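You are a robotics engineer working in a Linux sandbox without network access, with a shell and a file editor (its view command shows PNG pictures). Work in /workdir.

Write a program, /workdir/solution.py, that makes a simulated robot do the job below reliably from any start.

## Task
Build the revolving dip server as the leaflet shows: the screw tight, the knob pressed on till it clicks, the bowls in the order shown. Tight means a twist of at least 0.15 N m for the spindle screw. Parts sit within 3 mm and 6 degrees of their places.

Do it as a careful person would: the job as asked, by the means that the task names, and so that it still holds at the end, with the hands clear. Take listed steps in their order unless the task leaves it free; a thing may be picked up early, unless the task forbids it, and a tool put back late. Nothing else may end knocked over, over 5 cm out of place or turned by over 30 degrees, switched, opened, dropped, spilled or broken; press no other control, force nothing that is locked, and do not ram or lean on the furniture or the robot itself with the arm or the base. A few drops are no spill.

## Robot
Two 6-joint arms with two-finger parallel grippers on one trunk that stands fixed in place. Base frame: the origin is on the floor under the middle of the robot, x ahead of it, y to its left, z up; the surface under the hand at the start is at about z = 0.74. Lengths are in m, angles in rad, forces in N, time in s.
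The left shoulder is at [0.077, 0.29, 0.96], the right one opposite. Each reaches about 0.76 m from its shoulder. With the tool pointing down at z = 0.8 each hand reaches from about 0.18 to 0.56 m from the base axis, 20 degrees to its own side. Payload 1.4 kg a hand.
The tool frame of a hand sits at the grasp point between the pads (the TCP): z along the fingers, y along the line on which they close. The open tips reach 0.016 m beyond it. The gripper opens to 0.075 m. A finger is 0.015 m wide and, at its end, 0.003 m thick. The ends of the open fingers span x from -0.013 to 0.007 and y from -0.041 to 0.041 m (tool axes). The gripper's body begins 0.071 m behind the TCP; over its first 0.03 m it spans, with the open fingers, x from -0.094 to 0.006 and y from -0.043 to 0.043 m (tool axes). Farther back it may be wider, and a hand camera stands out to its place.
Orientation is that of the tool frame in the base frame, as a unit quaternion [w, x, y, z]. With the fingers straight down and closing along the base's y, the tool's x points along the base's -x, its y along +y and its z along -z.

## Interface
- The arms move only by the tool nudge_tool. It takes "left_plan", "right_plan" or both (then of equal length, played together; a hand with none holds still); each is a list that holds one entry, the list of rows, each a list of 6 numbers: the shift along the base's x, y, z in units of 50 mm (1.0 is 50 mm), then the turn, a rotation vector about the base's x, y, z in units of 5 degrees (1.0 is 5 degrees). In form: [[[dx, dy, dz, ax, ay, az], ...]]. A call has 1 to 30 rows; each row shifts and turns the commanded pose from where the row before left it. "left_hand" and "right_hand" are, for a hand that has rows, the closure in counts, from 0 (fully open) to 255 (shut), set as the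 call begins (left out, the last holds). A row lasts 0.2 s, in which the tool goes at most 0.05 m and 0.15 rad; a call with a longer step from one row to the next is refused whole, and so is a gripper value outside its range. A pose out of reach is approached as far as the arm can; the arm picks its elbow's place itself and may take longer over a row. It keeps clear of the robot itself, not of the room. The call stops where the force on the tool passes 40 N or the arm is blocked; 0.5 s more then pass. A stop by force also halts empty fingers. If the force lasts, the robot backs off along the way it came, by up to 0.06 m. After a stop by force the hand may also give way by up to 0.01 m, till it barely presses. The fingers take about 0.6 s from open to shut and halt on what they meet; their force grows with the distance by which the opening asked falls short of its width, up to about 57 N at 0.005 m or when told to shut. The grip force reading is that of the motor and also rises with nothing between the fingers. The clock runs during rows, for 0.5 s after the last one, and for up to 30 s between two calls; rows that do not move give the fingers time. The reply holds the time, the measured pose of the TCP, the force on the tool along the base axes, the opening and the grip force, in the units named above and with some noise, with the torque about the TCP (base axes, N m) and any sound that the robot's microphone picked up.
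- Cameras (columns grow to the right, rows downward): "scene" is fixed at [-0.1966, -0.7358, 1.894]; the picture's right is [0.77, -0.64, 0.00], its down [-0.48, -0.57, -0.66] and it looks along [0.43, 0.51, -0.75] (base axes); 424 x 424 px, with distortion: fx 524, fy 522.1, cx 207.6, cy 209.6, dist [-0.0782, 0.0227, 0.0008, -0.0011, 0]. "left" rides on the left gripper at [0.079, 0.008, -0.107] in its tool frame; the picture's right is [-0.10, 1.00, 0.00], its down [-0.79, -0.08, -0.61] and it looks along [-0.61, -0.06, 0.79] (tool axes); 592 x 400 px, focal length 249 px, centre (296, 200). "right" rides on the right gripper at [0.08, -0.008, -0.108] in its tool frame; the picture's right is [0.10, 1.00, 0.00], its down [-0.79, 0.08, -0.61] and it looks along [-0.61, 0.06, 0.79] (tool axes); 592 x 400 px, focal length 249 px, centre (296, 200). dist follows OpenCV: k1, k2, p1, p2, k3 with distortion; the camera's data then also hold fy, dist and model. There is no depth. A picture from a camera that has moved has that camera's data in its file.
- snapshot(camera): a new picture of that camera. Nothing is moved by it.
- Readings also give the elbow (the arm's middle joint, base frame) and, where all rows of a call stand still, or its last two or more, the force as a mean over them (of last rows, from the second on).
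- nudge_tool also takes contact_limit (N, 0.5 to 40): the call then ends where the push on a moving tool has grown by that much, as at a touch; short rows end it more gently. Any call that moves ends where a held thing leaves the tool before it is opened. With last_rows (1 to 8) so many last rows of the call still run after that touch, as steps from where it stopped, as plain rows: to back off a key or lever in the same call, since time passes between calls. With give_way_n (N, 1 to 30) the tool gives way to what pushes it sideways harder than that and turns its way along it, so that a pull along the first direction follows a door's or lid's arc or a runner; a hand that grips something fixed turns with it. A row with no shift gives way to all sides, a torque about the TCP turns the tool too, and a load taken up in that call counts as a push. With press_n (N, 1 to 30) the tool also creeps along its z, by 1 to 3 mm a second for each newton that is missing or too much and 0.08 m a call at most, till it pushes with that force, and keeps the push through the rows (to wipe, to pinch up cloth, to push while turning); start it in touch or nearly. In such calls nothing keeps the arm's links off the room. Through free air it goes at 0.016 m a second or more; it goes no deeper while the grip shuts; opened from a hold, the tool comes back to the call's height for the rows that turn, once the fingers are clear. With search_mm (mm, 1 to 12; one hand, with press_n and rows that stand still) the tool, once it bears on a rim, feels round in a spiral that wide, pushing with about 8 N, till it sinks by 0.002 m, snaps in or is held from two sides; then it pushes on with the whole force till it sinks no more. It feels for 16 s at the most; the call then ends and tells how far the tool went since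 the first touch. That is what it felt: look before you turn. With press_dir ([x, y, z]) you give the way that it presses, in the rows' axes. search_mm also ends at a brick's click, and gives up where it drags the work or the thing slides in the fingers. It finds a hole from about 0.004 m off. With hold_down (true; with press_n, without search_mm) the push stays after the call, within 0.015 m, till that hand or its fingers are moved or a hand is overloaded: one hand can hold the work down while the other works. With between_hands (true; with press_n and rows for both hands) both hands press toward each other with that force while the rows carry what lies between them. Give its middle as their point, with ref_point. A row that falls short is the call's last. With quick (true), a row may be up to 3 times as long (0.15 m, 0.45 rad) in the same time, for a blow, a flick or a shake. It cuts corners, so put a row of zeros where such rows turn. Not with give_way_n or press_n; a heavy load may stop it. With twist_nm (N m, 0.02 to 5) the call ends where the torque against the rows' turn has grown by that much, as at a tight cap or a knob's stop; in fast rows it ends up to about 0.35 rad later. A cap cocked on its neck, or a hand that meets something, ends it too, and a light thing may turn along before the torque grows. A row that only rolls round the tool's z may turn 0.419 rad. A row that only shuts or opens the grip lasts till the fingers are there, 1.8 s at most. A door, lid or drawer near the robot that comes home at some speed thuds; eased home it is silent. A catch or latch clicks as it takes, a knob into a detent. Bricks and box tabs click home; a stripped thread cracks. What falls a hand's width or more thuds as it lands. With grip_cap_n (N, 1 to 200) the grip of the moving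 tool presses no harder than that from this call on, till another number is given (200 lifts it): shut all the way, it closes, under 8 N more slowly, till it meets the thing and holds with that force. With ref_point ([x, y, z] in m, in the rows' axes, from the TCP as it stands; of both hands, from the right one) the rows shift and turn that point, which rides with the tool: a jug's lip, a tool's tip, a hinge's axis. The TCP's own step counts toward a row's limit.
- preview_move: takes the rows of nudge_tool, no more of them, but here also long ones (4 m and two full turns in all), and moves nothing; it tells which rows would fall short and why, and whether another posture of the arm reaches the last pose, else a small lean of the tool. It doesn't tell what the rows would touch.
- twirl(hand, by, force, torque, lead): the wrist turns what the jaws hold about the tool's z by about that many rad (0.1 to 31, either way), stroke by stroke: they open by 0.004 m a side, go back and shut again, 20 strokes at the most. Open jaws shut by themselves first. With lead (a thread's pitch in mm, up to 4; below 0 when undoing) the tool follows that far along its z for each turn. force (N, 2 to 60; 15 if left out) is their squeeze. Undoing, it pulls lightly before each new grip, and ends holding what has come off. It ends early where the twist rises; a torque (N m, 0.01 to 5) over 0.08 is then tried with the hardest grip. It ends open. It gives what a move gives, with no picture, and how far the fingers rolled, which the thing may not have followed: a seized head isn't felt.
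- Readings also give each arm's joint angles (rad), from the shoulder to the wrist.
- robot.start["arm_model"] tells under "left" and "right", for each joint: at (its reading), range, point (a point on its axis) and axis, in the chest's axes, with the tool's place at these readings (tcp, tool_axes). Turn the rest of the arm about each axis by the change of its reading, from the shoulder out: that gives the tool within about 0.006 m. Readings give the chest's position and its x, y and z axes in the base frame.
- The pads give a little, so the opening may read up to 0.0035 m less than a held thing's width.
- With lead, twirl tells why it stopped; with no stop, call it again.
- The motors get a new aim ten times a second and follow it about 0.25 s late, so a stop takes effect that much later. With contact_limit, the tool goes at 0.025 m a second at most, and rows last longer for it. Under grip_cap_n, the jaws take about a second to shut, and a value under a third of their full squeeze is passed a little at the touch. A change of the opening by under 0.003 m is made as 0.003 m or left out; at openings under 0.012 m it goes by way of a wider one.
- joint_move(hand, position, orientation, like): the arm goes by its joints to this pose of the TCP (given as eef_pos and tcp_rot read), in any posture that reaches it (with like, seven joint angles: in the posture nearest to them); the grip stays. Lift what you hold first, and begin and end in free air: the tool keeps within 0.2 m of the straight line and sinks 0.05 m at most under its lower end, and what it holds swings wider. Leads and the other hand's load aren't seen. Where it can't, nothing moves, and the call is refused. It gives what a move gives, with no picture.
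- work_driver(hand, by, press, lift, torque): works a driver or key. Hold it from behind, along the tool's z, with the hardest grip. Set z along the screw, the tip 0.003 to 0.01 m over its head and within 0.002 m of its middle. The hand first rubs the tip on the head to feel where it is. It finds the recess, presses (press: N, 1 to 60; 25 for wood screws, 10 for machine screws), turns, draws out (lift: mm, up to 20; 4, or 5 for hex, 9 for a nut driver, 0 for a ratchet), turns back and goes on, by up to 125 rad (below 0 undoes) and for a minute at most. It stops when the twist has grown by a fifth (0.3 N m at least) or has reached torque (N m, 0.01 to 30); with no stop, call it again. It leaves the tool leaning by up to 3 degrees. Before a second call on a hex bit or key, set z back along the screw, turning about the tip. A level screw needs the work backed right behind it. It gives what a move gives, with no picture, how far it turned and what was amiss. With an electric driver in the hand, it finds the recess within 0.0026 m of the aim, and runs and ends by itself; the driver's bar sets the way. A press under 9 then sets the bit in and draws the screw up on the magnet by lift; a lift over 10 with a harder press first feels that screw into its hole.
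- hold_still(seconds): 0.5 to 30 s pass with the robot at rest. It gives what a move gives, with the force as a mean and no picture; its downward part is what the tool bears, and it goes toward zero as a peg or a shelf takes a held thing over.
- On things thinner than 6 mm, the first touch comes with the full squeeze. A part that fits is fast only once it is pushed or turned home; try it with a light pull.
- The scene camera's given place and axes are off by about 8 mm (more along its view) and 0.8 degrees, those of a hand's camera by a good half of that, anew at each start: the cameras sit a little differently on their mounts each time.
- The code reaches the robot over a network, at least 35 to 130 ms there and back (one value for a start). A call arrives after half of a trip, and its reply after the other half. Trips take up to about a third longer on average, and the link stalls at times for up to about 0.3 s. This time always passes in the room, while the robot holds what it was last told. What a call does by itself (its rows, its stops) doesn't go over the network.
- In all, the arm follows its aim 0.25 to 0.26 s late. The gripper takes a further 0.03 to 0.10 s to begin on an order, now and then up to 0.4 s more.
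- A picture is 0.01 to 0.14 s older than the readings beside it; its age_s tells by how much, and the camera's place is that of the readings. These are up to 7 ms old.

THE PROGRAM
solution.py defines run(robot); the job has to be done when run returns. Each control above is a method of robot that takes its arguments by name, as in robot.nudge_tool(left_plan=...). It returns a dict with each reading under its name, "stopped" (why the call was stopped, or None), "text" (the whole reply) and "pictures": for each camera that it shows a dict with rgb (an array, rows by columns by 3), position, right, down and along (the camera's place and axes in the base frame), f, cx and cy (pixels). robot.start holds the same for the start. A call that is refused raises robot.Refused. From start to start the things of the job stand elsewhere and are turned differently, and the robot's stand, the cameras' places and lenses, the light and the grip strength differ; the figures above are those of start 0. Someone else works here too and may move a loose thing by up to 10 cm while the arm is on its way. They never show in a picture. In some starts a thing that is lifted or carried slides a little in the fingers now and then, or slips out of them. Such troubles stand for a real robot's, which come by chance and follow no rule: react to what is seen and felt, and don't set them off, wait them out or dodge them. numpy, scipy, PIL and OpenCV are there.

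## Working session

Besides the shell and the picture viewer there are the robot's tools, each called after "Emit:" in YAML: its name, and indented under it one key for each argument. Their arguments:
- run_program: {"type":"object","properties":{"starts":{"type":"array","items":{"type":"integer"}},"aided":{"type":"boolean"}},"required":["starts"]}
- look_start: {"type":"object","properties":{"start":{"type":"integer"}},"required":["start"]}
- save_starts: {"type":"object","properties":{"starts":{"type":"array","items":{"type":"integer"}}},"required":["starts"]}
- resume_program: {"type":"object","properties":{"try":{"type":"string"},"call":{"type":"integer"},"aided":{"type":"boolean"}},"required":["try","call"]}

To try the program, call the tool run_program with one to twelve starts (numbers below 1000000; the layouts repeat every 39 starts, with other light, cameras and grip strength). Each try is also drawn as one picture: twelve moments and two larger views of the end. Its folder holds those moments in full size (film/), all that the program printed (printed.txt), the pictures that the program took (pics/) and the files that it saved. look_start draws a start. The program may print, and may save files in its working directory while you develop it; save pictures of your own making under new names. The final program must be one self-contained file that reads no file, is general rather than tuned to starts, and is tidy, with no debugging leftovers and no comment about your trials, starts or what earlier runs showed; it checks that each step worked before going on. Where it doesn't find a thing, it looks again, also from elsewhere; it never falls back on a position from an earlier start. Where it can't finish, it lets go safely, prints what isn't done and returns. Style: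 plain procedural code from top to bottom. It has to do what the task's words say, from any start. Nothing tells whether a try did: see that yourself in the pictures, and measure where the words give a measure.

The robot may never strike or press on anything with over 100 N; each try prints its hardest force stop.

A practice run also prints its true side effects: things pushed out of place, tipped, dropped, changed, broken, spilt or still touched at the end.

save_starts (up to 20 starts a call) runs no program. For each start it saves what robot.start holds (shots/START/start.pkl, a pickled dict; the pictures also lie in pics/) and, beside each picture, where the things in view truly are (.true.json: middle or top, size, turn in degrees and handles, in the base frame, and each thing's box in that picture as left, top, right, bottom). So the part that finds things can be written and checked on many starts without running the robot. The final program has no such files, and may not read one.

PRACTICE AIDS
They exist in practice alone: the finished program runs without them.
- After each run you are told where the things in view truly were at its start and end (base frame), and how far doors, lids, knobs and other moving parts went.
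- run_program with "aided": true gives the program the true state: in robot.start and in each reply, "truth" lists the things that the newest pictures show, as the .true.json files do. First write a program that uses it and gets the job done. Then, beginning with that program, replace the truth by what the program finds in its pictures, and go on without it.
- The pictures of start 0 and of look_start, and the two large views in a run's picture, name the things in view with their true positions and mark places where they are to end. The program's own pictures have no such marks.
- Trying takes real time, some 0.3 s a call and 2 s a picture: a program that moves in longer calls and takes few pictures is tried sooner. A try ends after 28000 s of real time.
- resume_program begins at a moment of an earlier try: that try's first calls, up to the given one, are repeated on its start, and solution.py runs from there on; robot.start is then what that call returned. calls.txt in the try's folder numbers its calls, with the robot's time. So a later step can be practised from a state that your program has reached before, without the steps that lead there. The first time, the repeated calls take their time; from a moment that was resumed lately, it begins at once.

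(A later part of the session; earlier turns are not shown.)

Emit:
run_program:
  starts: [19,23,38,15,9]
  aided: true

```text
start 19: the program ran to its end; ended at 1428 s after 1007 calls; force stops 0; side effects: none; picture: runs/026_start19/film.png
truly, at the start (base frame, m): server base middle [0.473, -0.045, 0.772], turned 3.0 degrees; ball glide middle [0.355, 0.369, 0.759], turned -57.0 degrees; ball glide middle [0.426, 0.18, 0.759], turned -3.0 degrees; ball glide middle [0.543, 0.172, 0.759], turned -29.0 degrees; ball glide middle [0.349, 0.197, 0.759], turned 175.0 degrees; ball glide middle [0.618, 0.11, 0.759], turned 75.0 degrees; ball glide middle [0.433, 0.137, 0.759], turned -30.0 degrees; spindle bush middle [0.326, -0.237, 0.772], turned -144.0 degrees; server top middle [0.514, 0.337, 0.765], turned 177.0 degrees; stepped washer middle [0.358, -0.315, 0.759], turned -90.0 degrees; walnut dip bowl middle [0.496, -0.362, 0.764], turned 32.0 degrees; cherry dip bowl middle [0.334, -0.433, 0.764], turned -49.0 degrees; purpleheart dip bowl middle [0.613, -0.221, 0.764], turned -130.0 degrees; oak dip bowl middle [0.426, -0.236, 0.764], turned 156.0 degrees; padauk dip bowl middle [0.608, -0.352, 0.764], turned -90.0 degrees; spindle screw middle [0.369, -0.353, 0.754], turned 163.0 degrees
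truly, at the end (base frame, m): server base middle [0.416, -0.079, 0.772], turned 0.0 degrees; server top middle [0.416, -0.079, 0.791], turned 134.0 degrees; stepped washer middle [0.416, -0.079, 0.81], turned -37.0 degrees; walnut dip bowl middle [0.473, -0.024, 0.796], turned 122.0 degrees; cherry dip bowl middle [0.381, -0.007, 0.796], turned 45.0 degrees; purpleheart dip bowl middle [0.337, -0.089, 0.796], turned -115.0 degrees; oak dip bowl middle [0.403, -0.158, 0.796], turned -161.0 degrees; padauk dip bowl middle [0.487, -0.117, 0.796], turned -60.0 degrees; spindle screw middle [0.416, -0.079, 0.809], turned -58.0 degrees; dome knob middle [0.416, -0.079, 0.815], turned -60.0 degrees; blue tee hex key middle [0.434, -0.396, 0.797], turned -90.0 degrees; second server parts board middle [0.483, -0.346, 0.764], turned -90.0 degrees; first server parts board middle [0.478, 0.26, 0.744], turned -94.0 degrees
The dip server is built.

start 23: the program ran to its end; ended at 1638 s after 1063 calls; force stops 0; side effects: none; picture: runs/026_start23/film.png
truly, at the start (base frame, m): server base middle [0.573, 0.042, 0.772], turned -98.0 degrees; ball glide middle [0.478, 0.473, 0.759], turned -86.0 degrees; ball glide middle [0.553, 0.215, 0.759], turned 11.0 degrees; ball glide middle [0.475, 0.319, 0.759], turned 84.0 degrees; ball glide middle [0.452, 0.272, 0.759], turned 174.0 degrees; ball glide middle [0.423, 0.48, 0.759], turned -79.0 degrees; ball glide middle [0.463, 0.388, 0.759], turned 115.0 degrees; spindle bush middle [0.455, -0.14, 0.772], turned -90.0 degrees; server top middle [0.618, 0.355, 0.765], turned -90.0 degrees; stepped washer middle [0.455, -0.21, 0.759], turned -90.0 degrees; walnut dip bowl middle [0.62, -0.245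, 0.764], turned -90.0 degrees; cherry dip bowl middle [0.535, -0.152, 0.764], turned -63.0 degrees; purpleheart dip bowl middle [0.653, -0.159, 0.764], turned 22.0 degrees; oak dip bowl middle [0.449, -0.351, 0.764], turned -131.0 degrees; padauk dip bowl middle [0.705, -0.245, 0.764], turned -90.0 degrees; spindle screw middle [0.492, -0.261, 0.754], turned 112.0 degrees
truly, at the end (base frame, m): server base middle [0.47, 0.055, 0.772], turned -71.0 degrees; server top middle [0.471, 0.055, 0.791], turned -124.0 degrees; walnut dip bowl middle [0.493, 0.133, 0.796], turned -64.0 degrees; cherry dip bowl middle [0.405, 0.1, 0.796], turned -13.0 degrees; purpleheart dip bowl middle [0.409, 0.006, 0.796], turned 45.0 degrees; oak dip bowl middle [0.499, -0.019, 0.796], turned -103.0 degrees; padauk dip bowl middle [0.552, 0.059, 0.796], turned -46.0 degrees; dome knob middle [0.471, 0.055, 0.815], turned -61.0 degrees; blue tee hex key middle [0.532, -0.29, 0.797], turned -90.0 degrees; first server parts board middle [0.58, 0.35, 0.744], turned -90.0 degrees; second server parts board middle [0.58, -0.24, 0.764], turned -90.0 degrees
The dip server is built.

start 38: the program ran to its end; ended at 2364 s after 1596 calls; force stops 0; side effects: none; picture: runs/026_start38/film.png
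truly, at the start (base frame, m): server base middle [0.496, 0.103, 0.772], turned -173.0 degrees; ball glide middle [0.375, 0.538, 0.759], turned 19.0 degrees; ball glide middle [0.511, 0.273, 0.759], turned -173.0 degrees; ball glide middle [0.392, 0.4, 0.759], turned -90.0 degrees; ball glide middle [0.392, 0.342, 0.759], turned -90.0 degrees; ball glide middle [0.392, 0.285, 0.759], turned -90.0 degrees; ball glide middle [0.604, 0.283, 0.759], turned 120.0 degrees; spindle bush middle [0.38, -0.101, 0.772], turned -155.0 degrees; server top middle [0.584, 0.478, 0.765], turned -140.0 degrees; stepped washer middle [0.405, -0.16, 0.759], turned -90.0 degrees; walnut dip bowl middle [0.582, -0.124, 0.764], turned 163.0 degrees; cherry dip bowl middle [0.655, -0.285, 0.764], turned -90.0 degrees; purpleheart dip bowl middle [0.683, -0.095, 0.764], turned -62.0 degrees; oak dip bowl middle [0.403, -0.283, 0.764], turned -103.0 degrees; padauk dip bowl middle [0.655, -0.195, 0.764], turned -90.0 degrees; spindle screw middle [0.499, -0.128, 0.754], turned 33.0 degrees
truly, at the end (base frame, m): server base middle [0.423, 0.06, 0.772], turned -168.0 degrees; server top middle [0.423, 0.061, 0.791], turned 175.0 degrees; walnut dip bowl middle [0.431, 0.141, 0.796], turned -168.0 degrees; cherry dip bowl middle [0.35, 0.092, 0.796], turned -46.0 degrees; purpleheart dip bowl middle [0.371, 0.0, 0.796], turned -31.0 degrees; oak dip bowl middle [0.464, -0.008, 0.796], turned -62.0 degrees; padauk dip bowl middle [0.501, 0.078, 0.796], turned -31.0 degrees; dome knob middle [0.423, 0.061, 0.815], turned 45.0 degrees; blue tee hex key middle [0.482, -0.24, 0.797], turned -90.0 degrees; first server parts board middle [0.53, 0.4, 0.744], turned -90.0 degrees; second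 server parts board middle [0.53, -0.19, 0.764], turned -90.0 degrees
The dip server is built.

start 15: the program ran to its end; ended at 1471 s after 981 calls; force stops 0; side effects: none; picture: runs/026_start15/film.png
truly, at the start (base frame, m): server base middle [0.554, 0.169, 0.772], turned 169.0 degrees; ball glide middle [0.45, 0.576, 0.759], turned 97.0 degrees; ball glide middle [0.455, 0.446, 0.759], turned 82.0 degrees; ball glide middle [0.53, 0.325, 0.759], turned 64.0 degrees; ball glide middle [0.445, 0.33, 0.759], turned -145.0 degrees; ball glide middle [0.412, 0.474, 0.759], turned 84.0 degrees; ball glide middle [0.62, 0.37, 0.759], turned -64.0 degrees; spindle bush middle [0.417, -0.252, 0.772], turned -109.0 degrees; server top middle [0.63, 0.566, 0.765], turned 116.0 degrees; stepped washer middle [0.405, -0.11, 0.759], turned -90.0 degrees; walnut dip bowl middle [0.57, -0.145, 0.764], turned -90.0 degrees; cherry dip bowl middle [0.648, -0.25, 0.764], turned 161.0 degrees; purpleheart dip bowl middle [0.408, -0.045, 0.764], turned 173.0 degrees; oak dip bowl middle [0.545, -0.23, 0.764], turned -79.0 degrees; padauk dip bowl middle [0.655, -0.145, 0.764], turned -90.0 degrees; spindle screw middle [0.44, -0.126, 0.754], turned 179.0 degrees
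truly, at the end (base frame, m): server base middle [0.426, 0.105, 0.772], turned -162.0 degrees; server top middle [0.425, 0.106, 0.791], turned 52.0 degrees; walnut dip bowl middle [0.491, 0.15, 0.796], turned -120.0 degrees; cherry dip bowl middle [0.403, 0.183, 0.796], turned -142.0 degrees; purpleheart dip bowl middle [0.346, 0.108, 0.796], turned -141.0 degrees; oak dip bowl middle [0.399, 0.031, 0.796], turned -58.0 degrees; padauk dip bowl middle [0.488, 0.057, 0.796], turned -17.0 degrees; dome knob middle [0.425, 0.106, 0.815], turned 137.0 degrees; blue tee hex key middle [0.482, -0.19, 0.797], turned -90.0 degrees; first server parts board middle [0.558, 0.466, 0.744], turned -86.0 degrees; second server parts board middle [0.53, -0.14, 0.764], turned -90.0 degrees
The dip server is built.

start 9: the program ran to its end; ended at 1302 s after 896 calls; force stops 0; side effects: none; picture: runs/026_start9/film.png
truly, at the start (base frame, m): server base middle [0.464, 0.064, 0.772], turned -81.0 degrees; ball glide middle [0.435, 0.425, 0.759], turned 152.0 degrees; ball glide middle [0.447, 0.287, 0.759], turned -117.0 degrees; ball glide middle [0.413, 0.356, 0.759], turned -124.0 degrees; ball glide middle [0.349, 0.489, 0.759], turned -73.0 degrees; ball glide middle [0.4, 0.255, 0.759], turned -114.0 degrees; ball glide middle [0.603, 0.256, 0.759], turned 151.0 degrees; spindle bush middle [0.409, -0.135, 0.772], turned -25.0 degrees; server top middle [0.602, 0.45, 0.765], turned -167.0 degrees; stepped washer middle [0.355, -0.21, 0.759], turned -90.0 degrees; walnut dip bowl middle [0.505, -0.228, 0.764], turned -107.0 degrees; cherry dip bowl middle [0.631, -0.332, 0.764], turned -176.0 degrees; purpleheart dip bowl middle [0.605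, -0.155, 0.764], turned -90.0 degrees; oak dip bowl middle [0.538, -0.353, 0.764], turned -72.0 degrees; padauk dip bowl middle [0.605, -0.245, 0.764], turned -90.0 degrees; spindle screw middle [0.382, -0.276, 0.754], turned 126.0 degrees
truly, at the end (base frame, m): server base middle [0.409, 0.051, 0.772], turned -64.0 degrees; server top middle [0.41, 0.052, 0.791], turned 140.0 degrees; walnut dip bowl middle [0.461, 0.114, 0.796], turned -2.0 degrees; cherry dip bowl middle [0.367, 0.12, 0.796], turned -147.0 degrees; purpleheart dip bowl middle [0.332, 0.032, 0.796], turned -66.0 degrees; oak dip bowl middle [0.404, -0.028, 0.796], turned -50.0 degrees; padauk dip bowl middle [0.484, 0.022, 0.796], turned -53.0 degrees; dome knob middle [0.41, 0.052, 0.815], turned 98.0 degrees; blue tee hex key middle [0.432, -0.29, 0.797], turned -90.0 degrees; first server parts board middle [0.504, 0.365, 0.744], turned -86.0 degrees; second server parts board middle [0.48, -0.24, 0.764], turned -90.0 degrees
The dip server is built.
```

```bash
cd /workdir; cat rep.py | head -30; N=60 python3 rep.py '026*' 2>&1 | cut -c1-1500; grep -h "real time" runs/026*/notes.txt
```

```text
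import sys,glob,re,os
for r in sorted((r for a in sys.argv[1:] for r in glob.glob('/workdir/runs/'+a)),key=lambda r:(r.split('_')[0],int(r.split('start')[1]))):
    if not os.path.exists(r+'/notes.txt'): print(r,'no notes'); continue
    N=open(r+'/notes.txt').read().split('\n'); ev=[]; kind=''; low=0
    for n in N:
        m=re.match(r'\[(\d+)\] *(.*)',n)
        if not m: 
            if 'Error' in n: ev.append(n[:100])
            continue
        c,t=m.groups()
        if t.startswith('move'):
            kind=t.split()[1]; low=0
            if not t.endswith('None'): ev.append(c+':stage '+kind)
        if re.match('lowered (?!left|right)',t):
            low+=1
            if low>1: ev.append(c+':retry '+kind)
        if re.match('SLIPPED|NOT |NO WAY|EMPTY|MISSED|SEARCH|dragged',t) or 'NONE' in t: ev.append(c+':'+re.sub(r'\s+',' ',t)[:46])
        if t.startswith('!') and not re.search('torque grew|heard: snap|left the tool',t): ev.append(c+':'+re.sub(r'stopped in row|None|\(.*? hand\)|hand out of reach, approached as far as the arm can|the arm would|\s+(?=\s)','',t)[:70])
    st=[n.split() for n in N if '] stroke' in n]
    P=open(r+'/printed.txt').read().strip().split('\n')[-1][:70]
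    print(os.path.basename(r),'|',P,'|',N[-2].split()[0],'%.0fs'%float(N[-2].split()[-1]),'strokes',[s[2] for s in st[-4:]],st[-1][3] if st else '','snap' if any('heard: snap' in n for n in N) else '')
    if ev: print('    ','; '.join(ev[:int(os.environ.get('N',14))]),'...' if len(ev)>int(os.environ.get('N',14)) else '')
026_start9 | The dip server is built. | [896] 90s strokes ['174', '174', '89', '26'] 5.65 snap
     116:dragged [0.4129 0.0517 0.74 ] [0.4155 0.05 0.7; 427:stage screw; 454:stage screw; 798:retry bowl; 807:retry bowl; 821:retry bowl 
026_start15 | The dip server is built. | [981] 89s strokes ['116', '82', '7', '10'] 5.98 snap
     116:dragged [0.4227 0.1061 0.74 ] [0.4235 0.1054 0; 462:retry washer; 470:stage screw; 621:MISSED HEAD 0.0181 [0.0029 0.0006 0.0006]; 837:retry bowl; 938:NOT TAKEN [-1.2 1.4 -8. ] 0.0673 
026_start19 | The dip server is built. | [1007] 94s strokes ['76', '34', '42', '44'] 5.88 snap
     198:retry glide; 267:retry glide; 309:retry glide; 320:retry glide; 334:retry glide; 346:retry glide; 359:retry glide; 368:retry glide; 378:retry glide; 535:stage screw; 899:retry bowl; 908:retry bowl; 918:retry bowl; 998:retry bowl 
026_start23 | The dip server is built. | [1063] 106s strokes ['77', '79', '81', '84'] 7.19 snap
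     116:dragged [0.4597 0.0609 0.74 ] [0.4661 0.0512 0; 445:retry washer; 453:stage bowl; 474:stage screw; 500:stage screw; 524:stage screw; 947:refind bowl NONE; 947:SEARCH bowl; 1005:stage bowl 
026_start38 | The dip server is built. | [1596] 236s strokes ['174', '62', '83', '25'] 5.81 snap
     246:dragged [0.4034 0.0626 0.74 ] [0.4043 0.0652 0; 358:SLIPPED glide [0.3918 0.4695 0.7903]; 361:SEARCH glide; 498:stage glide; 503:refind glide NONE; 503:SEARCH glide; 567:stage glide; 572:refind glide NONE; 572:SEARCH glide; 636:stage glide; 679:retry glide; 688:retry glide; 697:retry glide; 709:retry glide; 725:retry glide; 777:EMPTY [('glide', ([0.035, 0.061, 0.014]))]; 777:SEARCH glide; 840:stage glide; 845:stage glide; 864:stage glide; 894:stage glide; 949:NOT IN glide; 1073:stage screw; 1131:retry screw; 1140:retry screw; 1160:retry screw; 1175:SLIPPED screw [0.4006 0.0653 0.8159]; 1342:SEARCH knob 
[981] real time 1558.1256 mem 385 cpu 89
[1007] real time 1557.2336 mem 384 cpu 94
[1063] real time 1768.1840 mem 385 cpu 106
[1596] real time 2297.0014 mem 365 cpu 236
[896] real time 1475.5785 mem 375 cpu 90
```

```bash
cd /workdir && ls && wc -l src/*.py && cat build.sh && cat L.sh
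```

```text
L.sh
an1.py
an2.py
an3.py
an4.py
build.sh
cov.py
cov2.py
cov3.py
cov4.py
det.py
e1.py
e2.py
e3.py
e4.py
e5.py
ed.py
err.py
fing.py
fit0.py
hv.py
hv2.py
hv3.py
hv4.py
lagan.py
leaf.py
ly.py
mont.py
mp.py
off.py
old
pics
pl.py
rep.py
rf.py
runs
runs_006_start0.pkl
runs_006_start9.pkl
shots
shp.py
solution.py
src
src_bak_c6
src_bak_c7
src_bak_c8
start0
survey.py
survey2.py
sz.py
t.py
t1.py
t2.py
t3.py
t4.py
tg.py
tw.py
tw2.py
tw3.py
up.py
v
vw.py
   181 src/a_arm.py
   239 src/b_move.py
   182 src/c_see.py
   187 src/d_cal.py
    69 src/dev.py
    43 src/dev0.py
    35 src/dev1.py
   325 src/e_find.py
   265 src/f_plan.py
   274 src/g_act.py
   322 src/h_job.py
    34 src/kin.py
     1 src/state22.py
    13 src/x1.py
    56 src/x2.py
    66 src/x3.py
    85 src/x4.py
    13 src/x5.py
    24 src/x6.py
     1 src/xf.py
    56 src/xlib.py
  2471 total
#!/bin/bash
# usage: build.sh x1  -> dev build
cat src/[a-h]_*.py src/dev.py src/$1.py > solution.py; python3 -c "import solution"
#!/bin/bash
awk -F'[][]' -v a=$2 -v b=$3 '$2>=a && $2<=b' /workdir/runs/$1/notes.txt | grep -v "${X:-approach \[\|  server\|  held\|spare\|wood\|stock}" | cut -c1-${C:-165}
```

```bash
cd /workdir && ./L.sh 026_start38 230 600 | grep -v "approach\|spare" | cut -c1-220 | head -150
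```

```text
[234] same base [ 0.  -0.7 -0.8]
[234] ===== 0 listed t=329 mem 365 cpu 60
[234] drag [0.4793 0.1052 0.74  ] [0.4043 0.0652 0.74  ] 0.0860 0.0019
[246] dragged [0.4034 0.0626 0.74  ] [0.4043 0.0652 0.74  ]
[252] ===== 1 glide t=382 mem 365 cpu 60
[252] move glide left 0.8 [0.374 0.286 0.749] [ -0.  10. -30.  10.   0.] None
[257]    refind 0.76 66 [ 1.9  1.8 -0.9] [  0. 147.]
[257]    refind glide err [-16.    3.2  -0.4] tilt 0 0 z [0.749, 0.77]
[263]    shut left [373.3 288.1 773.4] F [-1.6, 0.7, 1.6] w 0.0211 gf 21.2000
[263]    grasp [-1.2  0.1 -0. ]
[266]    lifted glide err [-15.    2.5  -0.6] tilt 2 2 z [0.762, 0.784]
[274]    hover glide err [-15.4   3.1  -0.3] tilt 1 0 z [0.767, 0.789] believed [-0.3 -0.1 14.2] true [-1.4 -1.  14.5]
[276]    lowered left [473.3  79.4 778.3] F [0.9, -0.8, 3.9] w 0.0211 gf 21.8000
[278]    lowered glide err [-15.2   2.9  -0.9] tilt 1 1 z [0.754, 0.775] believed [ 1.  -0.4  0.6] true [-0.3 -1.   1.5]
[283]    sits 0.89 33 0.51 [0.2 0.1 1.5] [ 0.005 -0.    -0.001]
[283]    released glide err [-15.1   2.9   0. ] tilt 0 1 z [0.754, 0.775]
[283] ===== 2 glide t=421 mem 365 cpu 62
[283] move glide left 0.0 [0.373 0.402 0.749] [ 15.   0. -30.   0.   0.] None
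[288]    refind 0.88 76 [0.5 0.4 0.4] [   0. -105.]
[288]    refind glide err [-18.1   2.8   1.2] tilt 0 0 z [0.749, 0.77]
[293]    shut left [373.7 403.2 772.4] F [0.7, -0.1, 1.1] w 0.0205 gf 21.0000
[293]    grasp [-0.6 -0.4 -2.2]
[297]    lifted glide err [-17.    3.6  -0.1] tilt 2 2 z [0.771, 0.793]
[304]    hover glide err [-17.3   2.9   0.1] tilt 1 1 z [0.768, 0.789] believed [-0.5  0.3 14. ] true [-0.1  0.3 13.9]
[306]    lowered left [427.4 130.9 777.1] F [-0.6, 0.0, 4.8] w 0.0205 gf 20.9000
[308]    lowered glide err [-16.1   2.4  -0.8] tilt 1 1 z [0.754, 0.775] believed [ 0.3 -0.6 -0. ] true [-0.   0.3  0.8]
[313]    sits 0.62 24 0.40 [-0.1 -0.1  0.9] [ 0.009 -0.005 -0.   ]
[313]    released glide err [-17.3   2.5   0.5] tilt 0 1 z [0.754, 0.775]
[313] ===== 3 glide t=459 mem 365 cpu 63
[313] move glide left 0.0 [0.375 0.344 0.749] [ 15.   0. -30.   0.   0.] None
[318]    refind 0.87 75 [-0.5  1.4 -0. ] [  0. -71.]
[318]    refind glide err [-18.    3.4   0.5] tilt 0 0 z [0.749, 0.77]
[322]    shut left [375.3 346.3 773.7] F [1.1, -0.4, 3.1] w 0.0205 gf 21.7000
[322]    grasp [ 1.  -0.6 -0.1]
[325]    lifted glide err [-17.    3.3  -0.4] tilt 1 2 z [0.762, 0.784]
[332]    hover glide err [-16.1   2.2  -0.3] tilt 1 0 z [0.768, 0.789] believed [ 0.6 -0.1 14. ] true [ 0.   0.  14.3]
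[334]    lowered left [360.  114.7 778.9] F [0.0, -0.1, 4.3] w 0.0205 gf 21.6000
[336]    lowered glide err [-16.6   2.1  -1.3] tilt 1 0 z [0.754, 0.775] believed [ 1.4 -0.6  1.2] true [0.9 0.6 2.5]
[341]    sits 0.49 18 0.03 [0.4 0.5 0.3] [-0.009  0.001 -0.   ]
[341]    released glide err [-16.3   1.9  -0.9] tilt 0 0 z [0.754, 0.775]
[344]    sits 1.00 39 1.00 [-0.  -0.2  0.4] [-0.002 -0.     0.   ]
[344] ===== 4 glide t=495 mem 365 cpu 65
[344] move glide left 0.1 [0.357 0.539 0.749] [ 60.   0. -45.   0.   0.] None
[349]    refind 0.97 82 [-0.9  2.4  0.3] [   0. -108.]
[349]    refind glide err [-18.6   3.2   0.8] tilt 0 0 z [0.749, 0.77]
[353]    shut left [357.1 542.2 773.4] F [1.1, -0.4, 1.6] w 0.0211 gf 22.1000
[353]    grasp [ 0.6  0.1 -0.8]
[357]    lifted glide err [-18.2   3.5   0.4] tilt 1 1 z [0.771, 0.793]
[358] ! stopped in row 7 (left hand): the held thing left the tool []
[358] SLIPPED glide [0.3918 0.4695 0.7903]
[361] SEARCH glide
[419] ===== 5 listed t=595 mem 365 cpu 93
[419] move glide left 0.1 [0.494 0.274 0.749] [ -0.   5. -45.   5.   0.] None
[425]    refind 0.79 70 [-0.   2.8 -0.4] [  0. 164.]
[425]    refind glide err [-17.2   3.7   0.2] tilt 0 0 z [0.749, 0.77]
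[429]    shut left [492.9 277.2 770. ] F [-0.5, -0.6, 1.2] w 0.0209 gf 22.2000
[429]    grasp [-0.7 -0.5 -4. ]
[433]    lifted glide err [-16.    2.7  -0.2] tilt 2 3 z [0.773, 0.794]
[440]    hover glide err [-16.2   2.1   0.6] tilt 1 0 z [0.767, 0.788] believed [-0.4  0.5 13.4] true [-0.5  0.3 12.8]
[442]    lowered left [337.   50.1 778.1] F [-1.1, 0.2, 4.2] w 0.0209 gf 21.6000
[444]    lowered glide err [-16.2   2.3   0.9] tilt 1 0 z [0.756, 0.778] believed [-0.7  0.4  3.8] true [-0.5  0.2  2.9]
[449]    sits 0.68 25 0.40 [-0.1 -0.8  0.8] [0.004 0.005 0.001]
[449]    released glide err [-15.8   1.8   1.5] tilt 0 0 z [0.754, 0.775]
[449] ===== 6 glide t=660 mem 365 cpu 94
[449] move glide left 3.1 [0.587 0.284 0.749] [ -0.  20. -45.  20.   0.] None
[454]    refind 0.79 72 [ 0.2  2.8 -0.1] [  0. 103.]
[454]    refind glide err [-17.2   4.    0.6] tilt 0 0 z [0.749, 0.77]
[460]    shut left [580.5 287.4 774.7] F [-3.1, -0.7, 1.0] w 0.0207 gf 21.4000
[460]    grasp [-2.7 -0.3  0.7]
[464]    lifted glide err [-15.6   3.4   0.4] tilt 2 3 z [0.77, 0.792]
[471]    hover glide err [-16.7   2.9   1.8] tilt 0 0 z [0.766, 0.787] believed [-1.2  1.2 13.2] true [-1.   0.9 11.4]
[474]    hover glide err [-16.2   3.1   2.1] tilt 1 0 z [0.767, 0.788] believed [ 0.4 -0.6 14.7] true [ 0.1 -1.2 12.7]
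[476]    lowered left [381.2   1.4 780.6] F [-0.9, 0.5, 5.2] w 0.0207 gf 21.4000
[478]    lowered glide err [-16.4   2.7   0.5] tilt 0 0 z [0.754, 0.775] believed [ 0.3 -0.   1.4] true [ 0.1 -0.2  0.9]
[483]    sits 0.92 35 0.49 [ 0.3 -0.2  1.2] [-0.005  0.004  0.   ]
[483]    released glide err [-15.8   2.2   1. ] tilt 0 0 z [0.754, 0.775]
[483] ===== 7 glide t=703 mem 365 cpu 94
[488]    refind 0.73 52 [-0.1  2.6  0.1] [90. 76.]
[488]    ball -0.75 0.111
[493]    refind 0.57 46 [-1.4 -1.   1. ] [  90. -106.]
[493]    ball -0.85 0.117
[498]    refind 0.84 64 [0.5 1.7 0. ] [90. 53.]
[498]    ball -0.73 0.191
[498] move glide left 38.5 [0.345 0.407 0.751] [ 53.  45.  15. -30.   0.] [0.348 0.21  0.74 ]
[503]    refind 0.46 41 [ 0.3 -0.7  0.2] [  90. -123.]
[503]    refind glide NONE
[503] SEARCH glide
[561] ===== 8 listed t=812 mem 365 cpu 124
[567]    refind 0.67 45 [ 0.1  1.9 -0.4] [90. 97.]
[567]    ball -0.75 0.048
[567] move glide left 37.9 [0.341 0.394 0.75 ] [ 7.  0. -0.  0.  0.] [0.405 0.427 0.76 ]
[572]    refind 0.48 34 [-1.1 -2.3  0.7] [ 90. 126.]
[572]    refind glide NONE
[572] SEARCH glide
```

```bash
cd /workdir && ./L.sh 026_start38 600 1000 | grep -v "approach\|spare\|refind glide err\|shut left\|lowered left\|lowered right\|shut right" | cut -c1-200 | head -130
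```

```text
[630] ===== 9 listed t=935 mem 365 cpu 154
[636]    refind 0.64 50 [ 9.8  8.9 -0.4] [ 90. -36.]
[636]    ball -0.75 0.362
[636] move glide left 18.3 [0.44  0.121 0.772] [-36.  45.  15. -30.   0.] [0.35 0.21 0.74]
[641]    refind 0.53 51 [-9.9  7.8 -2.1] [  0. -91.]
[641] move glide left 2.8 [0.422 0.135 0.759] [-45.  15. -30.  15.   0.] None
[646]    refind 0.77 71 [ 2.8 -2.2  0.2] [  0. -48.]
[650]    grasp [ 0.2 -0.1 -0.9]
[654]    lifted glide err [-18.6   5.5   3.5] tilt 1 2 z [0.777, 0.798]
[661]    hover glide err [-17.5   4.3   2.6] tilt 2 0 z [0.763, 0.785] believed [ 1.2 -1.3 11.4] true [ 2.8 -3.5  8.8]
[664]    hover glide err [-18.2   4.7   3.2] tilt 3 0 z [0.764, 0.786] believed [-0.6  1.  13. ] true [ 1.8 -1.5  9.8]
[668]    lowered glide err [-20.4   4.9   3.6] tilt 3 0 z [0.76, 0.782] believed [-2.1  1.7  9.9] true [ 2.7 -1.7  6.3]
[672]    hover glide err [-16.4   4.3   2. ] tilt 3 1 z [0.764, 0.786] believed [ 0.9 -1.  12.2] true [ 1.7 -3.8 10.3]
[675]    hover glide err [-17.1   4.3   1.6] tilt 3 1 z [0.765, 0.788] believed [ 0.2  1.  13.9] true [ 1.7 -1.8 12.3]
[679]    lowered glide err [-16.7   4.1   1.8] tilt 3 1 z [0.759, 0.782] believed [-0.5  0.7  7.3] true [ 0.7 -1.8  5.5]
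[684]    hover glide err [-17.    3.7   1.4] tilt 4 1 z [0.764, 0.787] believed [ 1.2 -0.7 12.9] true [ 2.7 -2.8 11.5]
[688]    lowered glide err [-18.3   4.    2.6] tilt 4 1 z [0.76, 0.783] believed [ 0.  -0.4  8.7] true [ 2.7 -2.8  6.1]
[693]    hover glide err [-16.1   3.6   1. ] tilt 4 1 z [0.764, 0.787] believed [-0.8  0.  11.9] true [-0.3 -1.8 10.8]
[697]    lowered glide err [-17.6   4.4   1.5] tilt 4 1 z [0.76, 0.782] believed [-0.5 -0.3  7.5] true [ 1.8 -3.   6. ]
[702]    hover glide err [-16.9   3.    0.5] tilt 4 1 z [0.765, 0.788] believed [ 4.2  0.4 12.7] true [ 4.8 -0.7 12.2]
[705]    hover glide err [-15.8   3.1   1.3] tilt 3 1 z [0.764, 0.786] believed [ 0.2  2.4 11.5] true [-0.3  1.4 10.2]
[709]    lowered glide err [-18.1   4.2   1.2] tilt 3 1 z [0.76, 0.783] believed [-0.8  2.8  8.6] true [1.8 0.2 7.4]
[714]    hover glide err [-15.6   3.3   0.6] tilt 3 1 z [0.767, 0.789] believed [ 0.7 -2.1 14. ] true [ 0.8 -3.8 13.4]
[717]    hover glide err [-16.3   3.    0.4] tilt 3 1 z [0.768, 0.79] believed [ 0.5 -1.6 15. ] true [ 0.7 -2.6 14.6]
[721]    hover glide err [-15.9   3.1   0.2] tilt 2 1 z [0.767, 0.789] believed [-1.1 -0.6 13.8] true [-1.3 -1.6 13.6]
[725]    lowered glide err [-16.2   2.2   0. ] tilt 0 1 z [0.754, 0.775] believed [-0.5  0.1 -0. ] true [-0.2 -0.7 -0.1]
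[730]    released glide err [-16.6   2.4   1.4] tilt 0 1 z [0.754, 0.775]
[733]    sits 0.93 27 0.63 [ 0.1 -0.5  1.5] [ 0.003 -0.003  0.   ]
[733] ===== 10 bush t=1070 mem 365 cpu 161
[733] move bush right 3.4 [ 0.363 -0.102  0.748] [30. 15. 45. 15.  0.] None
[739]    refind 0.99 84 [ 0.8  4.2 -0.6] [   0. -159.]
[739]    refind bush err [-16.6   2.6  -1.3] tilt 0 0 z [0.749, 0.795]
[744]    grasp [-1.4  0.2 -1.6]
[748]    lifted bush err [-16.1   1.9   0.5] tilt 2 1 z [0.77, 0.818]
[756]    hover bush err [-18.5   2.9  -0.9] tilt 3 1 z [0.81, 0.857] believed [ 0.5 -0.6 48.9] true [ 0.4 -1.3 49.8]
[763]    lowered bush err [-19.2   1.2   1.1] tilt 1 2 z [0.761, 0.808] believed [-0.7 -0.3  1.5] true [0.4 0.7 0.4]
[768]    sits 0.80 67 0.98 [ 0.   0.5 -1. ] [ 0.003 -0.013  0.001]
[768]    released bush err [-18.7   2.7   0.4] tilt 0 2 z [0.761, 0.807]
[771]    sits 1.00 12 0.58 [0.3 0.1 1.4] [-0.001  0.001 -0.   ]
[771]    sits 0.30 6 0.00 [-0.3 -0.1 -0.9] [-0.003 -0.003  0.   ]
[771]    sits 1.00 32 0.87 [0.3 0.4 1.3] [0.004 0.002 0.001]
[771]    sits 1.00 37 0.82 [-0.  -0.2 -0. ] [-0.002 -0.001 -0.001]
[771]    sits 1.00 38 1.00 [ 0.2 -0.1  1.5] [-0.001 -0.002  0.   ]
[771]    sits 0.94 32 0.72 [ 0.2 -0.1  0.8] [ 0.004 -0.003 -0.   ]
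[771]    sits 0.74 50 0.81 [ 0.2  0.7 -1.4] [ 0.008 -0.02   0.   ]
[774]    sits 0.37 11 0.00 [ 0.  -0.1 -0.2] [ 0.011 -0.001  0.   ]
[777]    sits 0.27 9 0.00 [-0.4 -0.2 -1.3] [ 0.002 -0.003 -0.   ]
[777] EMPTY [('glide', ([0.035, 0.061, 0.014]))]
[777] ===== 11 glide t=1128 mem 365 cpu 163
[777] SEARCH glide
[835] ===== 12 listed t=1202 mem 365 cpu 184
[840]    refind 0.63 55 [-3.  -0.1 -0.1] [  90. -168.]
[840]    ball -0.73 0.209
[840] move glide left 22.6 [0.349 0.402 0.751] [ 12.  40. -60. -35.   0.] [0.41  0.32  0.749]
[845]    refind 0.55 49 [-0.4 -0.2 -0.1] [  90. -156.]
[845] move glide left 31.5 [0.348 0.403 0.751] [  4.  25.  -0.  25. -20.] [0.418 0.32  0.76 ]
[850]    refind 0.69 52 [4.9 1.5 0.1] [90. 19.]
[854]    grasp [ 0.   0.3 -0.6]
[857]    lifted glide err [-17.7   2.6   1. ] tilt 162 89 z [0.751, 0.781]
[864] move glide left 15.9 [0.421 0.32  0.76 ] [ -0.  40. -60. -35.   0.] [0.41  0.32  0.749]
[869]    refind 0.69 53 [4.9 0.6 0.6] [90.  8.]
[873]    grasp [ 2.7 -0.  -0.6]
[876]    lifted glide err [-23.4   2.6   2.2] tilt 171 89 z [0.761, 0.786]
[884] move glide left 0.0 [0.408 0.321 0.749] [ -0.   0. -30.   0.   0.] None
[889]    refind 0.63 44 [ 5.1 -9.   0.7] [ 90. -62.]
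[894]    refind 0.79 76 [ 0.9  0.1 -0.7] [ 90. 118.]
[894]    ball 0.76 0.126
[894] move glide left 16.4 [0.417 0.306 0.759] [-62.  45.  15. -30.   0.] [0.348 0.21  0.74 ]
[899]    refind 0.78 67 [ 2.1 -4.5 -0.1] [ 90. -62.]
[903]    grasp [-0.2  0.  -0.3]
[907]    lifted glide err [-16.7   3.    0. ] tilt 90 90 z [0.767, 0.796]
[915] move glide left 0.0 [0.346 0.211 0.74 ] [-15.   0. -30.   0.   0.] None
[920]    refind 0.75 78 [ 1.1  0.6 -0.3] [ 0. 99.]
[924]    grasp [-1.9 -0.4 -1.6]
[928]    lifted glide err [-16.4   2.6  -1.5] tilt 2 2 z [0.763, 0.784]
[949] NOT IN glide
[957] move glide left 0.1 [0.408 0.216 0.74 ] [-15.   0.  -0.   0.   0.] None
[962]    refind 0.75 70 [-0.8  0.3 -0.8] [ 0. -6.]
[968]    grasp [-1.6  0.3 -2.8]
[972]    lifted glide err [-16.1   2.7  -1.5] tilt 2 2 z [0.762, 0.783]
[981]    hover glide err [-16.    2.8  -0.9] tilt 1 1 z [0.769, 0.79] believed [-0.2 -0.  14.4] true [-1.4  0.4 15.2]
[985]    lowered glide err [-16.    2.7  -0.7] tilt 1 1 z [0.756, 0.777] believed [ 0.5 -0.2  1.4] true [-0.4  0.4  2. ]
[990]    sits 0.97 38 0.71 [ 0.  -0.7  0.7] [ 0.    -0.002 -0.001]
[990]    released glide err [-16.5   3.7   1.7] tilt 0 1 z [0.754, 0.775]
[993]    sits 1.00 24 0.53 [ 0.3 -0.1  0.9] [ 0.001  0.    -0.   ]
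[993]    sits 1.00 34 0.71 [ 0.2 -0.2  1. ] [ 0.001 -0.003 -0.001]
[993]    sits 1.00 40 1.00 [-0.3  0.3  0.4] [-0.004 -0.005 -0.   ]
[993]    sits 0.97 34 0.67 [-0.  -0.4  0.8] [ 0.007  0.001 -0.   ]
[993]    sits 0.97 30 0.62 [ 0.3 -0.2  0.8] [ 0.005  0.004 -0.001]
[993]    sits 1.00 28 0.60 [-0.  -0.4  0.9] [ 0.002 -0.002 -0.   ]
[993]    sits 0.69 42 0.11 [-0.2  0.  -1.1] [ 0.021 -0.013  0.001]
[993] ===== 13 top t=1457 mem 365 cpu 217
[993] move top left 3.4 [0.567 0.479 0.748] [ 15.  25. -30.  25.   0.] None
```

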